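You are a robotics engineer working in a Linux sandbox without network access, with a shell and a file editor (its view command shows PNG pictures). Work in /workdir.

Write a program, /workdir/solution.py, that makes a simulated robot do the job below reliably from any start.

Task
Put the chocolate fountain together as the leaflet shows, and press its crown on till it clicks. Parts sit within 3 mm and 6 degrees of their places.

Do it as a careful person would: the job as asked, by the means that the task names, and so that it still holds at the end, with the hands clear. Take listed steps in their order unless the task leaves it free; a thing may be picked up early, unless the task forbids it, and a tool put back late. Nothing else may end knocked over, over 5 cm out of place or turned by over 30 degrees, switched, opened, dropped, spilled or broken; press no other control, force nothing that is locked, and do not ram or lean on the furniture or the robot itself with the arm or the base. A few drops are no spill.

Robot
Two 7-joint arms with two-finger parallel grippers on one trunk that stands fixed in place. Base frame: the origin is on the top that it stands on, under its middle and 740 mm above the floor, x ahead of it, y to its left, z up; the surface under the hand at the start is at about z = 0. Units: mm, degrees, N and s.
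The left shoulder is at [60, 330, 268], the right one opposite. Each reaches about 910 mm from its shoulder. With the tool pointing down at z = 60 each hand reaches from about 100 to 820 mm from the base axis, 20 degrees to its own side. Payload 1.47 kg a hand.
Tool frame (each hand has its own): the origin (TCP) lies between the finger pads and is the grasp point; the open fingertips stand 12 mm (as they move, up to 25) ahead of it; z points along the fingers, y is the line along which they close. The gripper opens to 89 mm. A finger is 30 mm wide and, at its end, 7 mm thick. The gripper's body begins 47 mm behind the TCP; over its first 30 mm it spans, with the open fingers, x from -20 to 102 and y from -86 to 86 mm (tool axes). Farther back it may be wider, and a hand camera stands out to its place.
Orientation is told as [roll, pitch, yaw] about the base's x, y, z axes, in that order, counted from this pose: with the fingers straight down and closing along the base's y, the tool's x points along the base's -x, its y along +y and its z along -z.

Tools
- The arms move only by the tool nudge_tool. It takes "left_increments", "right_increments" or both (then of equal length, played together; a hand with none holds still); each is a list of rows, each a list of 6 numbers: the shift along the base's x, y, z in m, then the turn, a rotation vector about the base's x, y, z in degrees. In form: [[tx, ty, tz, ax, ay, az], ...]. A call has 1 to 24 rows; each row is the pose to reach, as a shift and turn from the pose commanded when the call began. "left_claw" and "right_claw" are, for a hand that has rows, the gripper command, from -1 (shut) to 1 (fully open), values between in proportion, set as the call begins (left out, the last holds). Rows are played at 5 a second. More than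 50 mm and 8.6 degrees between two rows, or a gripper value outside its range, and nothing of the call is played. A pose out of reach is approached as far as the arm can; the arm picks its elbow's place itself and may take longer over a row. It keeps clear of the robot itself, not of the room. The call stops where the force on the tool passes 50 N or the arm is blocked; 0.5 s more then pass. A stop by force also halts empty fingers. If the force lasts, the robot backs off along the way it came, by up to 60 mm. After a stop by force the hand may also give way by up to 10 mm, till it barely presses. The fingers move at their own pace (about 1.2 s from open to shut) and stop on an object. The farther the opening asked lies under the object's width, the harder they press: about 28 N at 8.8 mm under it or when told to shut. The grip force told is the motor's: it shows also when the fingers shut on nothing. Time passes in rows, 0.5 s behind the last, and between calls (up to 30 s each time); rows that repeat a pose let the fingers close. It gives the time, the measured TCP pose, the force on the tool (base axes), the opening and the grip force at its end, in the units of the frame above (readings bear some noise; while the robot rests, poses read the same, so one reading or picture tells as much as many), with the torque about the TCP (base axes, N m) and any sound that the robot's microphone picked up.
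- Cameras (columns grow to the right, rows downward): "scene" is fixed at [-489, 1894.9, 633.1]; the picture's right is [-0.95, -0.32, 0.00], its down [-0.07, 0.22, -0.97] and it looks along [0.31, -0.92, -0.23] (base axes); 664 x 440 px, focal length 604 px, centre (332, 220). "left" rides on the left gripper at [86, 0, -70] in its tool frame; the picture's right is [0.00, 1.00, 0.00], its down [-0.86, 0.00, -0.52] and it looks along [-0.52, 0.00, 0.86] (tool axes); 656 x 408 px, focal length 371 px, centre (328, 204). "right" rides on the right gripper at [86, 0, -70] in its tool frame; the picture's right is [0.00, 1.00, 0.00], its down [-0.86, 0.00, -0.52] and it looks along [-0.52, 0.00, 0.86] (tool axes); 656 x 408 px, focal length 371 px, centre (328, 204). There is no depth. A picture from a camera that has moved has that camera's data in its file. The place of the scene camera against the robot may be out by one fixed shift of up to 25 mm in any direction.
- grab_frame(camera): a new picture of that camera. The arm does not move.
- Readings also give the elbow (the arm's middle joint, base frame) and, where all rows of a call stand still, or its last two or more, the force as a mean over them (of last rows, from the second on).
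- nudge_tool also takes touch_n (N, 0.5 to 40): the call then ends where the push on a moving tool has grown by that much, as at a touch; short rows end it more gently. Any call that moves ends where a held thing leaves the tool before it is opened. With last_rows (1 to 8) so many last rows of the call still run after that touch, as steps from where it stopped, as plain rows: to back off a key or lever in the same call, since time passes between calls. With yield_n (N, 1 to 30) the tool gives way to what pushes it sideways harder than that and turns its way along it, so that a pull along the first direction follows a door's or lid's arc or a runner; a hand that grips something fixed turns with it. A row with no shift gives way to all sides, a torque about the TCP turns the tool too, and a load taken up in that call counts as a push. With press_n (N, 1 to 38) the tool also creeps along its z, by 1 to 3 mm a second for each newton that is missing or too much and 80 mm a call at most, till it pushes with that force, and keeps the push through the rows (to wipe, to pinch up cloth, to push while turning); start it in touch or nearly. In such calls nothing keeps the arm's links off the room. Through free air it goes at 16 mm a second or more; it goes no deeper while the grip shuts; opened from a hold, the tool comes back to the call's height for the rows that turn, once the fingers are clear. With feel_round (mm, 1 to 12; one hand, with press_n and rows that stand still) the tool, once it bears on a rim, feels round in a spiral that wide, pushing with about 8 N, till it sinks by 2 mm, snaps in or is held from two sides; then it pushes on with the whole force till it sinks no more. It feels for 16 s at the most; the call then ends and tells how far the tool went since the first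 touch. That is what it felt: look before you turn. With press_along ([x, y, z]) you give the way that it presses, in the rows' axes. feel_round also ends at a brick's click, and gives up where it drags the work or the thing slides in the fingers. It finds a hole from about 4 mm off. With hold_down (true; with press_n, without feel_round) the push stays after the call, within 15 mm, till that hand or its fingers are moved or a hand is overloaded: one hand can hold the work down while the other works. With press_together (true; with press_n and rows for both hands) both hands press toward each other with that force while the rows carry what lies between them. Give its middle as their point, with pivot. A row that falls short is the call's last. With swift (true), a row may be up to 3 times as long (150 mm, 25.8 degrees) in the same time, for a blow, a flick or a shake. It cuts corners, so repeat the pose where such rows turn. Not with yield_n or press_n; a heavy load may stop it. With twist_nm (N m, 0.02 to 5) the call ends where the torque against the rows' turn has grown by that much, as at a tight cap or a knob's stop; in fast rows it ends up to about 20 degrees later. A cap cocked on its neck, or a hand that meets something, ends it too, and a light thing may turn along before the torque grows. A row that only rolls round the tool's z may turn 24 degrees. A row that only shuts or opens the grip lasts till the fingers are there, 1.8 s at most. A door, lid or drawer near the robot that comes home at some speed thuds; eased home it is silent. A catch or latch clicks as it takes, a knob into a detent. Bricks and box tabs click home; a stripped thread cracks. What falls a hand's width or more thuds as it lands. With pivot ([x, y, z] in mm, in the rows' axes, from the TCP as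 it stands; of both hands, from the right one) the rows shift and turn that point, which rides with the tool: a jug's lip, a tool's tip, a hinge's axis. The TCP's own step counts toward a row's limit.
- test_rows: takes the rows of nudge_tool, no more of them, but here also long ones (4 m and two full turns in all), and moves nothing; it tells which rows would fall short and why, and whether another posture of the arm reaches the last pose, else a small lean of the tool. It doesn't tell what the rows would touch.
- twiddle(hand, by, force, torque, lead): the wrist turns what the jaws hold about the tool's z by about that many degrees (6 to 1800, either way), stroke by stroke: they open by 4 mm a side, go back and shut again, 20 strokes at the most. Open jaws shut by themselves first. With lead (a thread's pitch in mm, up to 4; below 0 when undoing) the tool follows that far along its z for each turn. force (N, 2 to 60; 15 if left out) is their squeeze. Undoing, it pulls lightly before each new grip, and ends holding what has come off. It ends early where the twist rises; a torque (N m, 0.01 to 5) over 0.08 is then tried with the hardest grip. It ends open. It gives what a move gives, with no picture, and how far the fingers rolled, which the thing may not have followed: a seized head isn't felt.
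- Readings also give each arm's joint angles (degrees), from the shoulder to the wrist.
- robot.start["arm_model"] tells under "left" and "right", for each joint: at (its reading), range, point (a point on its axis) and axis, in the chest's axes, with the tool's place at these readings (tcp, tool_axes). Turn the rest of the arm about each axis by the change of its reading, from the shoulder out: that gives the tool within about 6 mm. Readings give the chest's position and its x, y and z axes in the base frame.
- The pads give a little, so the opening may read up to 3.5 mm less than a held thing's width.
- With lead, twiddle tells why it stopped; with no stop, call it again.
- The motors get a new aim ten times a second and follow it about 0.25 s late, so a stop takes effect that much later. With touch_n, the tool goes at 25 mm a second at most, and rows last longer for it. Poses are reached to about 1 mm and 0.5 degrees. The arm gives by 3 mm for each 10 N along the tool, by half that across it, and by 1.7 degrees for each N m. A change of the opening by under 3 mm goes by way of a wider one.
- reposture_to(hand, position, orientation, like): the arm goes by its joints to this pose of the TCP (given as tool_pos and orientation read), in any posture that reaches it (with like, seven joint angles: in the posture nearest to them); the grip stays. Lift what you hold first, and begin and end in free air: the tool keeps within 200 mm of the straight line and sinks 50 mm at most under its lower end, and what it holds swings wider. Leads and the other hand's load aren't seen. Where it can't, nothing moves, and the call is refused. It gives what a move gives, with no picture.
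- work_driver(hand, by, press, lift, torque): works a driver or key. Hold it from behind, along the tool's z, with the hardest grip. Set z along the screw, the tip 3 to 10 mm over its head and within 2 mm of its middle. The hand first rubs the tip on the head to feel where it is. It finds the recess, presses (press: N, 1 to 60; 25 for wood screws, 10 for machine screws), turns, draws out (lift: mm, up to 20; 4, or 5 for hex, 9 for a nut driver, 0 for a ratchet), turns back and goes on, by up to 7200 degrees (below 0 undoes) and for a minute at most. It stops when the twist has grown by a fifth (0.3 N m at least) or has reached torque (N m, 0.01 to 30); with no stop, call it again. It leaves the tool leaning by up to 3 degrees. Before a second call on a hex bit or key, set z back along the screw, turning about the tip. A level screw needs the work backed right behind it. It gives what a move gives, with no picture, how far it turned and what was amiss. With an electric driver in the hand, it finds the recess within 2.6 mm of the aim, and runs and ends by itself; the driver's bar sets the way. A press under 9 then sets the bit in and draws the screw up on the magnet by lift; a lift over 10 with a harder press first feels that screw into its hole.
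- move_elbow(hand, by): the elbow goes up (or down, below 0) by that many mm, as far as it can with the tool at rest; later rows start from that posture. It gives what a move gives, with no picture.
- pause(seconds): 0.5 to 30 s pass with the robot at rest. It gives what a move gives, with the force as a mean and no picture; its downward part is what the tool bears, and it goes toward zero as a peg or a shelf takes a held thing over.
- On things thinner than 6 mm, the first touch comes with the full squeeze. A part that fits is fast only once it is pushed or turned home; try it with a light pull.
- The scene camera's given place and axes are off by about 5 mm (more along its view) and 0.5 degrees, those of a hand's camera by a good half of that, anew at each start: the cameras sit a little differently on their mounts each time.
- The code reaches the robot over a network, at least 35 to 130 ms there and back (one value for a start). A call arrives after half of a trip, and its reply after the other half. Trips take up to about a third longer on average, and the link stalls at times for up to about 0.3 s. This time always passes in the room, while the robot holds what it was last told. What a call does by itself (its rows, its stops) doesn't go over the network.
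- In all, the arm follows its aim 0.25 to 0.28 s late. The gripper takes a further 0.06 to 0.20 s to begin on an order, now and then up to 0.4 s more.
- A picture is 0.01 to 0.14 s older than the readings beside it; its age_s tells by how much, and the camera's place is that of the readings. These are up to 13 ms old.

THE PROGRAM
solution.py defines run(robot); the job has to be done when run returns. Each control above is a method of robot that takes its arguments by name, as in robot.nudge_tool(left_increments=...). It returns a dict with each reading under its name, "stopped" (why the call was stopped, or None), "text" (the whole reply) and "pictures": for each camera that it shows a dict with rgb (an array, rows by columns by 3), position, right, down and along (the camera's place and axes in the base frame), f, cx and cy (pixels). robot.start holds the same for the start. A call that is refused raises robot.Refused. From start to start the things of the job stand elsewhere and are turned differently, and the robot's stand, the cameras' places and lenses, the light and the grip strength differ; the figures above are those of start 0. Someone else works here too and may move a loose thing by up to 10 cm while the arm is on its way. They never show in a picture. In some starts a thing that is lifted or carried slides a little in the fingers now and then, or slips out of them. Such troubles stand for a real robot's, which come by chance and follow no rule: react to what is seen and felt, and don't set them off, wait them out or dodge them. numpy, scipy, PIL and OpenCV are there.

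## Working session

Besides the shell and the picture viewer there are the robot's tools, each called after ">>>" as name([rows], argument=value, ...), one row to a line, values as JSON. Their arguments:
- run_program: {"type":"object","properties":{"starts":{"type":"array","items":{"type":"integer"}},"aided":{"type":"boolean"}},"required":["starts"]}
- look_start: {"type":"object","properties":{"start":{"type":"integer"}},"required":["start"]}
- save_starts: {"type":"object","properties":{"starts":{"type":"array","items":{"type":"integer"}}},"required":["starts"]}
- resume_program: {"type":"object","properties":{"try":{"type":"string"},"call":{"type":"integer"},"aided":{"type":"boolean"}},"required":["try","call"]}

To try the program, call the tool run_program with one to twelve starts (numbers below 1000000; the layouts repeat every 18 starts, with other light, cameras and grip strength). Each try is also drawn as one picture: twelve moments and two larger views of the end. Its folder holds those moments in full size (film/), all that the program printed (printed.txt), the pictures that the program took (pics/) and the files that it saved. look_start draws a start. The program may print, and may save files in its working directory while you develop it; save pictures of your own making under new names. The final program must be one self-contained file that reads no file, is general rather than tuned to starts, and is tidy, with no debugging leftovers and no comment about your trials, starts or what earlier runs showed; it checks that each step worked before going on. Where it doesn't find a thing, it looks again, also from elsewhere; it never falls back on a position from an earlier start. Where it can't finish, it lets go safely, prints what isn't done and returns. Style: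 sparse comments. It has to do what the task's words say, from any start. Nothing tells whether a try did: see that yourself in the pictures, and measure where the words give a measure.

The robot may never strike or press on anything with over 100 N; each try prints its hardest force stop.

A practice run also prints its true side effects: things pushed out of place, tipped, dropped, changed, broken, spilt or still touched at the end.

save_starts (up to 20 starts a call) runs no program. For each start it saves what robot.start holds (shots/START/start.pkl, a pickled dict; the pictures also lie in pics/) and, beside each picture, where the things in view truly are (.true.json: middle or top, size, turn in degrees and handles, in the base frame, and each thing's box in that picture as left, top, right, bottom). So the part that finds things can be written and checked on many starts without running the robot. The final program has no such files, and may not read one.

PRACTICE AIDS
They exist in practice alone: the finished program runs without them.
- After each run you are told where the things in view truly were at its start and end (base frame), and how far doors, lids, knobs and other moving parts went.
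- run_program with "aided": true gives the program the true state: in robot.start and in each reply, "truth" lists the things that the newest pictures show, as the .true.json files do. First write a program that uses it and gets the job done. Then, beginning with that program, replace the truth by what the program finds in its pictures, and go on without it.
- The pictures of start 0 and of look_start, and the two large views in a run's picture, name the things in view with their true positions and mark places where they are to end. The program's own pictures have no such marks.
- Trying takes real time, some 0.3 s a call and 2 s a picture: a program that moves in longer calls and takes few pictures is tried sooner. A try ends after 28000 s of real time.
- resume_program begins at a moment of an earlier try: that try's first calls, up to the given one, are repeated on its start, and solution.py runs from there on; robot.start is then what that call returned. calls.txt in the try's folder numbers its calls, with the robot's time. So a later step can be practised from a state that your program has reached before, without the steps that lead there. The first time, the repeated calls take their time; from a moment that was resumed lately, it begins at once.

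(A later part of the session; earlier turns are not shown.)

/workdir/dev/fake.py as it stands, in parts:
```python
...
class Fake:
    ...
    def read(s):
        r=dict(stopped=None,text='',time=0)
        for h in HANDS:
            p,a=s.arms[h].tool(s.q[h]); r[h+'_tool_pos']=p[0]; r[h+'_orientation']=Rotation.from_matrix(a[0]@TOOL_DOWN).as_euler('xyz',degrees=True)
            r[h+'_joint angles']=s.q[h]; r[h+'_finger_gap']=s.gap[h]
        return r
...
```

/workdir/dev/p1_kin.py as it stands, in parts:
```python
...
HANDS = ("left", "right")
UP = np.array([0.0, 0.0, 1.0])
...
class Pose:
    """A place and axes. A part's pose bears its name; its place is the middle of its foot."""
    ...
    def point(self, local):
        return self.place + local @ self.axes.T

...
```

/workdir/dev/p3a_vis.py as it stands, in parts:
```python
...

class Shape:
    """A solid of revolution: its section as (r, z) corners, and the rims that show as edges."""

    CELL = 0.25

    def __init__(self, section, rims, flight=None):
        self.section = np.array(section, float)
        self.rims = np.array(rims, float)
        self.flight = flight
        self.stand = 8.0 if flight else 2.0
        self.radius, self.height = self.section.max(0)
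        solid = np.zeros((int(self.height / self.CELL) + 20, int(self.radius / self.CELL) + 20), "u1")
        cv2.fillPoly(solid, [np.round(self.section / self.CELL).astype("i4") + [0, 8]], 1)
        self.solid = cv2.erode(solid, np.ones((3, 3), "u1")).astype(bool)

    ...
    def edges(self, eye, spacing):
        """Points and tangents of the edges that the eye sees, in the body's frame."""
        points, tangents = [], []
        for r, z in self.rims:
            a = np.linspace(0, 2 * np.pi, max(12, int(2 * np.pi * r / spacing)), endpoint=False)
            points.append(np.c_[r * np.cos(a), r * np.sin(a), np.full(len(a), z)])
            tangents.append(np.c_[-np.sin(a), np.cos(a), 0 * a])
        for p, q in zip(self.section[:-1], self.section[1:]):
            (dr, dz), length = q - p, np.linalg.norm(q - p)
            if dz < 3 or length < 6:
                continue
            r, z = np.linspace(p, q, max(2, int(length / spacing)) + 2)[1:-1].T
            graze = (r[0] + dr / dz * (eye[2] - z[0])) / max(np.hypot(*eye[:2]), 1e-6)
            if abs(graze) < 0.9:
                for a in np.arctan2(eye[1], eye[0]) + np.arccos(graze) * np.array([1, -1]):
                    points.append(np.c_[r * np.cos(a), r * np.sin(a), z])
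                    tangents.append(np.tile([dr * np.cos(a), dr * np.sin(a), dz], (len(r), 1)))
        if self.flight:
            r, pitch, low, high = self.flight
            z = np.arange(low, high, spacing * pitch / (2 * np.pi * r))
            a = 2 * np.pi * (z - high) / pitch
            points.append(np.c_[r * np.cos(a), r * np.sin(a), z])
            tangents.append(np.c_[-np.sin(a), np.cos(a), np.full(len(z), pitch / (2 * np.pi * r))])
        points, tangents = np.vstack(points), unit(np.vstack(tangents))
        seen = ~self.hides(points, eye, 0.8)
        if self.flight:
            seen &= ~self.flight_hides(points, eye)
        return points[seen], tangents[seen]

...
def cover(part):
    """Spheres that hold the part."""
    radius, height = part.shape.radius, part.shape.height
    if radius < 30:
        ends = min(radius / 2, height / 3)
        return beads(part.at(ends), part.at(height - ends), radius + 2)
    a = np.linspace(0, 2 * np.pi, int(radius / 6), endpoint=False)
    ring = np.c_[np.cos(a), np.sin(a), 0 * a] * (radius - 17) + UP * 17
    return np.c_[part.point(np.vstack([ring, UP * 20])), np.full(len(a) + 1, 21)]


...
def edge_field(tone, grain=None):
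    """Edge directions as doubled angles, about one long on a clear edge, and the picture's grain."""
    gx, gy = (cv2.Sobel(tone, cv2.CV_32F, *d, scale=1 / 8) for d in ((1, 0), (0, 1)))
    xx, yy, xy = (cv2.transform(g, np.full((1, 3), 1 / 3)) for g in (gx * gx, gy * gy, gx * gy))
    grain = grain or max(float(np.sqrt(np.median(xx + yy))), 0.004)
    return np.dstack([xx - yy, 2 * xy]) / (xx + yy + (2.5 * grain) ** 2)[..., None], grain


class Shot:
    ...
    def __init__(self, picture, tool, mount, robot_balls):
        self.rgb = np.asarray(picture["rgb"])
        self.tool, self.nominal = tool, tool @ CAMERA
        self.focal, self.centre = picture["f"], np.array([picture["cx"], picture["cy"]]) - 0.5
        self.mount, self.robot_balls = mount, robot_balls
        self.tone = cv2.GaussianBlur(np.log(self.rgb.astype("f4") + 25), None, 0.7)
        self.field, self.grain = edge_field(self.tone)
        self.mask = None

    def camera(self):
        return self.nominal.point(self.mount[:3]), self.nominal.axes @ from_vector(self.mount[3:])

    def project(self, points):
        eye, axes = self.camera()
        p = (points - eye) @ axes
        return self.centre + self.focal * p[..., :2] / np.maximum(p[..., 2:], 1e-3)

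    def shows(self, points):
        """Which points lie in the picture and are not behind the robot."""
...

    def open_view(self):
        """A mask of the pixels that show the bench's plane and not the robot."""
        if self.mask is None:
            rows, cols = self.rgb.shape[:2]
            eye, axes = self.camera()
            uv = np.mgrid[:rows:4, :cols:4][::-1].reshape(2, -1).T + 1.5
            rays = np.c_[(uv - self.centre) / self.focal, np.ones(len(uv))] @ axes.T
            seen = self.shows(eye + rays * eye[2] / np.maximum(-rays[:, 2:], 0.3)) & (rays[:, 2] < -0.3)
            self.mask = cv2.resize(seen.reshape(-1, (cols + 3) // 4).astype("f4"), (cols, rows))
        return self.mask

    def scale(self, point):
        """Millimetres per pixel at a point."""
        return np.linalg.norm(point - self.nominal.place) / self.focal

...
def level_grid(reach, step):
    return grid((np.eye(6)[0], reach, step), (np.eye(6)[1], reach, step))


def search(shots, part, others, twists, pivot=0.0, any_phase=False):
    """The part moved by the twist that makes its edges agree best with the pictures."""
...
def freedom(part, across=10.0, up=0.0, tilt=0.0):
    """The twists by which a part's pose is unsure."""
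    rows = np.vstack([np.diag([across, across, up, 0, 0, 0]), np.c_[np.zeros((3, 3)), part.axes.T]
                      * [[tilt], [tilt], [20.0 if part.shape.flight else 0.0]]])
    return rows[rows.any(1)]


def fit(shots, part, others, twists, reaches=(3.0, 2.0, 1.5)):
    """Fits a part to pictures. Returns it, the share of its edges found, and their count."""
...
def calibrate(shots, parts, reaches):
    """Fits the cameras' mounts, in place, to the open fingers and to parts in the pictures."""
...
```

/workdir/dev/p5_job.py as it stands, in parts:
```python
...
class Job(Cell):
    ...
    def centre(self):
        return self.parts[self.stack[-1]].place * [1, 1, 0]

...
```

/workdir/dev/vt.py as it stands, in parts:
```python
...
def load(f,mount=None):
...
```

```bash
cd /workdir && python - <<'E'
s=open('dev/p3a_vis.py').read()
old=s[s.index('    def open_view(self):'):s.index('    def scale(self, point):')]
new='''    def open_view(self, known):
        """A mask of the pixels that look down on the bench, past the robot and the known parts."""
        rows, cols = self.rgb.shape[:2]
        eye, axes = self.camera()
        uv = np.mgrid[:rows:4, :cols:4][::-1].reshape(2, -1).T + 1.5
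        rays = np.c_[(uv - self.centre) / self.focal, np.ones(len(uv))] @ axes.T
        seen = self.shows(eye + rays * eye[2] / np.maximum(-rays[:, 2:], 0.3)) & (rays[:, 2] < -0.3)
        mask = cv2.resize(seen.reshape(-1, (cols + 3) // 4).astype("f4"), (cols, rows))
        for part in known:
            skin = part.point(np.vstack([circle(r + 3, z, 24) for r, z in part.shape.section]))
            if ((skin - eye) @ axes[:, 2] > 10).all():
                cv2.fillConvexPoly(mask, cv2.convexHull(self.project(skin).astype("i4")), 0)
        return mask

'''
s=s.replace(old,new).replace("        self.mask = None\n","")
s=s.replace('''class Shape:
''','''def circle(r, z, count):
    a = np.linspace(0, 2 * np.pi, count, endpoint=False)
    return np.c_[r * np.cos(a), r * np.sin(a), np.full(count, z)]


class Shape:
''')
s=s.replace('''            a = np.linspace(0, 2 * np.pi, max(12, int(2 * np.pi * r / spacing)), endpoint=False)
            points.append(np.c_[r * np.cos(a), r * np.sin(a), np.full(len(a), z)])
            tangents.append(np.c_[-np.sin(a), np.cos(a), 0 * a])
''','''            points.append(circle(r, z, max(12, int(2 * np.pi * r / spacing))))
            tangents.append(np.cross(UP, points[-1]))
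''')
s=s.replace('''    a = np.linspace(0, 2 * np.pi, int(radius / 6), endpoint=False)
    ring = np.c_[np.cos(a), np.sin(a), 0 * a] * (radius - 17) + UP * 17
    return np.c_[part.point(np.vstack([ring, UP * 20])), np.full(len(a) + 1, 21)]
''','''    centres = np.vstack([circle(radius - 17, 17, int(radius / 6)), UP * 20])
    return np.c_[part.point(centres), np.full(len(centres), 21)]
''')
s=s.replace("        self.stand = 8.0 if flight else 2.0\n","")
open('dev/p3a_vis.py','w').write(s)
E
cat > dev/p3b_find.py <<'E'


# The bench as a map: its corner, its cell and its size in cells along x and y.
MAP_CORNER, MAP_CELL, MAP_SIZE = np.array([-60.0, -690.0]), 1.5, (420, 920)


def plan_view(shot, mask, height):
    """The picture's edge field on the map at a height, and the mask on the same map."""
    eye, axes = shot.camera()
    lens = np.array([[shot.focal, 0, shot.centre[0]], [0, shot.focal, shot.centre[1]], [0, 0, 1]])
    warp = lens @ axes.T @ np.c_[np.eye(3, 2) * MAP_CELL, np.r_[MAP_CORNER, height] - eye]
    flags = cv2.INTER_LINEAR | cv2.WARP_INVERSE_MAP
    tone = cv2.warpPerspective(shot.tone, warp, MAP_SIZE, flags=flags, borderMode=cv2.BORDER_REPLICATE)
    seen = cv2.warpPerspective(mask, warp, MAP_SIZE, flags=flags)
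    return np.dstack([edge_field(tone, shot.grain)[0] * seen[..., None], seen])


def likely_places(shots, part, known, taken, count):
    """The places, outside the taken circles (x, y, r), where the pictures show most of an
    upright part's rims, and how much of them."""
    shape, masks = part.shape, [shot.open_view(known) for shot in shots]
    rims = list(shape.rims) + [(shape.flight[0], z) for z in range(30, 125, 13) if shape.flight]
    total, whole = np.zeros((3,) + MAP_SIZE[::-1], "f4"), 0.0
    for r, z in rims:
        view = sum(plan_view(shot, mask, z + part.place[2]) for shot, mask in zip(shots, masks))
        span = np.arange(-int(r / MAP_CELL) - 3, int(r / MAP_CELL) + 4) * MAP_CELL
        offset = span + 1j * span[:, None]
        ring = np.exp(-((np.abs(offset) - r) / 1.8) ** 2) / np.sqrt(r)
        doubled = ring * np.exp(2j * np.angle(offset))
        whole += ring.sum()
        for k, kernel in enumerate((doubled.real, doubled.imag, ring)):
            total[k] += cv2.filter2D(view[..., k], -1, kernel, borderType=cv2.BORDER_CONSTANT)
    merit = (total[0] + total[1]) / (total[2] + 0.5 * whole)
    rows, cols = np.nonzero((merit == cv2.dilate(merit, np.ones((11, 11)))) & (merit > 0.05))
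    places, merit = MAP_CORNER + MAP_CELL * np.c_[cols, rows], merit[rows, cols]
    for x, y, r in taken:
        free = np.linalg.norm(places - (x, y), axis=1) > 0.8 * (r + shape.radius)
        places, merit = places[free], merit[free]
    return [(Pose((*places[i], part.place[2]), None, part.name), merit[i])
            for i in np.argsort(-merit)[:count]]
E
cat > dev/t16.py <<'E'
exec(open('/workdir/dev/vt.py').read())
for run in sys.argv[1:]:
    m={h:np.zeros(6) for h in HANDS}; S=[load(f) for f in sorted(glob.glob(f'/workdir/runs/{run}/*.pkl'))[:4]]
    for s in S: s.mount=m[s.hand]
    calibrate(S,[],(16,10,5,3,2)); T=S[-1].truth; print(run); known=[]
    for n in ["basin", "base", "large tier", "medium tier", "small tier", "column", "crown", "auger"]:
        taken=[(0,0,55),(60,330,60),(60,-330,60)]+[(*p.place[:2],p.shape.radius) for p in known]
        C=likely_places(S,Pose((0,0,8 if n=='auger' else 2),None,n),known,taken,10); out=[]
        for i,(c,mer) in enumerate(C):
            c2=search(S,c,known,level_grid(4,1.5),any_phase=True)
            p,share,cnt=fit(S,c2,known,freedom(c,up=2.0))
            e=np.linalg.norm((p.place-T[n].place)[:2]) if n in T else 999
            if e<6 or share>0.25: out.append(f'{i}'+('*' if e<6 else str(p.place[:2].astype(int)))+f'{mer:.2f}/{share:.2f}/{cnt}')
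        if n in T: known.append(T[n])
        print(f'  {n:12s}',*out)
E
OMP_NUM_THREADS=1 python dev/t16.py 012_start{0,1,3,4,5,13} 011_start2
```

```text
012_start0
  basin        0*0.38/0.43/304
  base         0*0.49/0.44/385
  large tier   0*0.43/0.63/209
  medium tier  0*0.38/0.60/149
  small tier   0*0.52/0.57/297
  column       0*0.20/0.36/290 1[ 570 -450]0.15/0.27/121 5[ 251 -521]0.12/0.25/104
  crown        0*0.31/0.58/46 1[ 551 -208]0.23/0.49/40 4[ 539 -200]0.17/0.34/48 5[536 337]0.17/0.25/34 6[554 388]0.17/0.31/31 7[200 558]0.17/0.55/13 8[ 544 -286]0.17/0.29/35
  auger        0*0.13/0.31/227
012_start1
  basin        0*0.48/0.61/206
  base         0*0.48/0.44/422
  large tier   0*0.47/0.47/368 2[536 -14]0.32/0.28/260 6[230 502]0.18/0.26/150
  medium tier  0*0.56/0.62/291 1[538 -12]0.31/0.28/220
  small tier   0*0.54/0.54/376 1[543 -12]0.30/0.28/239
  column       1*0.16/0.48/136 2[224 517]0.16/0.41/100 3[243 471]0.15/0.29/186 4[218 533]0.14/0.47/68 5[235 489]0.14/0.34/159 7[533 -11]0.13/0.26/199
  crown        0*0.33/0.56/59 1[547 -11]0.29/0.41/123 3[548 203]0.18/0.28/42 4[425 408]0.18/0.26/59
  auger        2*0.12/0.39/227
012_start3
  basin        0*0.47/0.55/240
  base         0*0.50/0.50/426
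  large tier   0*0.50/0.54/338 2[ 538 -157]0.28/0.31/192 5[ 336 -455]0.21/0.26/173
  medium tier  0*0.57/0.71/250 2[ 542 -158]0.28/0.34/162 4[107 472]0.18/0.29/73
  small tier   0*0.57/0.63/331 1[ 543 -158]0.26/0.30/177
  column       0*0.20/0.58/96 1[109 467]0.16/0.53/62 6[ 91 480]0.12/0.61/28
  crown        0*0.32/0.67/59 1[ 547 -162]0.30/0.44/89 3[190 563]0.18/0.48/16 4[ 527 -248]0.17/0.29/32 8[ 252 -564]0.15/0.47/15
  auger        1*0.14/0.36/222
012_start4
  basin        0*0.56/0.65/237
  base         0*0.47/0.40/394
  large tier   0*0.50/0.55/292 1[ 540 -106]0.30/0.29/216
  medium tier  0*0.47/0.56/182 2[ 544 -107]0.28/0.28/187
  small tier   0*0.45/0.49/254 1[ 548 -106]0.30/0.34/215 7[546 372]0.15/0.28/41 8[561 425]0.15/0.32/38
  column       0*0.21/0.44/152 2[ 544 -111]0.14/0.30/160 5[552 436]0.12/0.38/36 8[541 377]0.11/0.36/30
  crown        0[ 549 -115]0.33/0.44/104 1*0.31/0.40/116 3[554 439]0.24/0.38/32 4[529 374]0.22/0.38/38 8[191 569]0.17/0.59/13 9[537 389]0.17/0.35/36
  auger        3[250 152]0.14/0.29/218 4*0.14/0.43/213 5[ 563 -414]0.13/0.27/60 7[279 350]0.12/0.31/88
012_start5
  basin        0*0.50/0.50/314
  base         0*0.55/0.50/276
  large tier   0*0.52/0.68/210 1[ 545 -195]0.27/0.27/242
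  medium tier  0*0.45/0.68/149 1[ 546 -194]0.27/0.29/204 8[163 578]0.13/0.29/34
  small tier   0*0.50/0.53/331 1[ 545 -195]0.24/0.26/237
  column       0*0.32/0.51/379
  crown        0*0.38/0.62/59 1[ 551 -191]0.25/0.36/119 2[554 388]0.19/0.33/38 3[ 541 -198]0.19/0.33/105 4[552   6]0.18/0.26/123 5[538 336]0.18/0.30/39 6[530   6]0.17/0.26/118 7[193 564]0.17/0.56/14 8[533 323]0.16/0.28/40 9[ 106 -450]0.16/0.38/21
  auger        1*0.17/0.40/226 2[ 340 -334]0.17/0.27/96
012_start13
  basin        0*0.48/0.47/236
  base         0*0.49/0.34/342 8[554 444]0.13/0.27/43
  large tier   0*0.41/0.44/339 1[539 -97]0.30/0.28/220
  medium tier  0*0.46/0.36/468 1[544 -94]0.27/0.28/186
  small tier   0*0.45/0.62/210 1[548 -95]0.30/0.33/207 2[ 447 -359]0.25/0.25/161
  column       0*0.17/0.35/301 1[546 -94]0.16/0.29/144
  crown        0[548 -99]0.36/0.49/105 1*0.36/0.69/60 2[555 110]0.24/0.27/101 3[562 117]0.22/0.26/94 4[193 573]0.19/0.58/13 6[256 574]0.17/0.39/21 8[165 594]0.15/0.43/12 9[ 251 -573]0.15/0.46/15
  auger        7*0.13/0.35/226
011_start2
  basin        0*0.50/0.56/241
  base         0*0.55/0.48/415
  large tier   0*0.49/0.50/339 1[545 -65]0.29/0.27/243
  medium tier  0*0.57/0.62/254 2[547 -67]0.27/0.27/208
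  small tier   0*0.56/0.56/335 1[555 -60]0.27/0.34/222 3[137 429]0.26/0.28/155
  column       0*0.27/0.63/188 2[551 -64]0.16/0.30/146 3[529 -60]0.14/0.25/192 8[164 413]0.12/0.33/177
  crown        0*0.39/0.60/54 1[555 -65]0.33/0.41/115 5[196 565]0.16/0.63/12 7[ 250 -569]0.16/0.48/14 9[257 564]0.15/0.37/19
  auger        4*0.12/0.43/214
```

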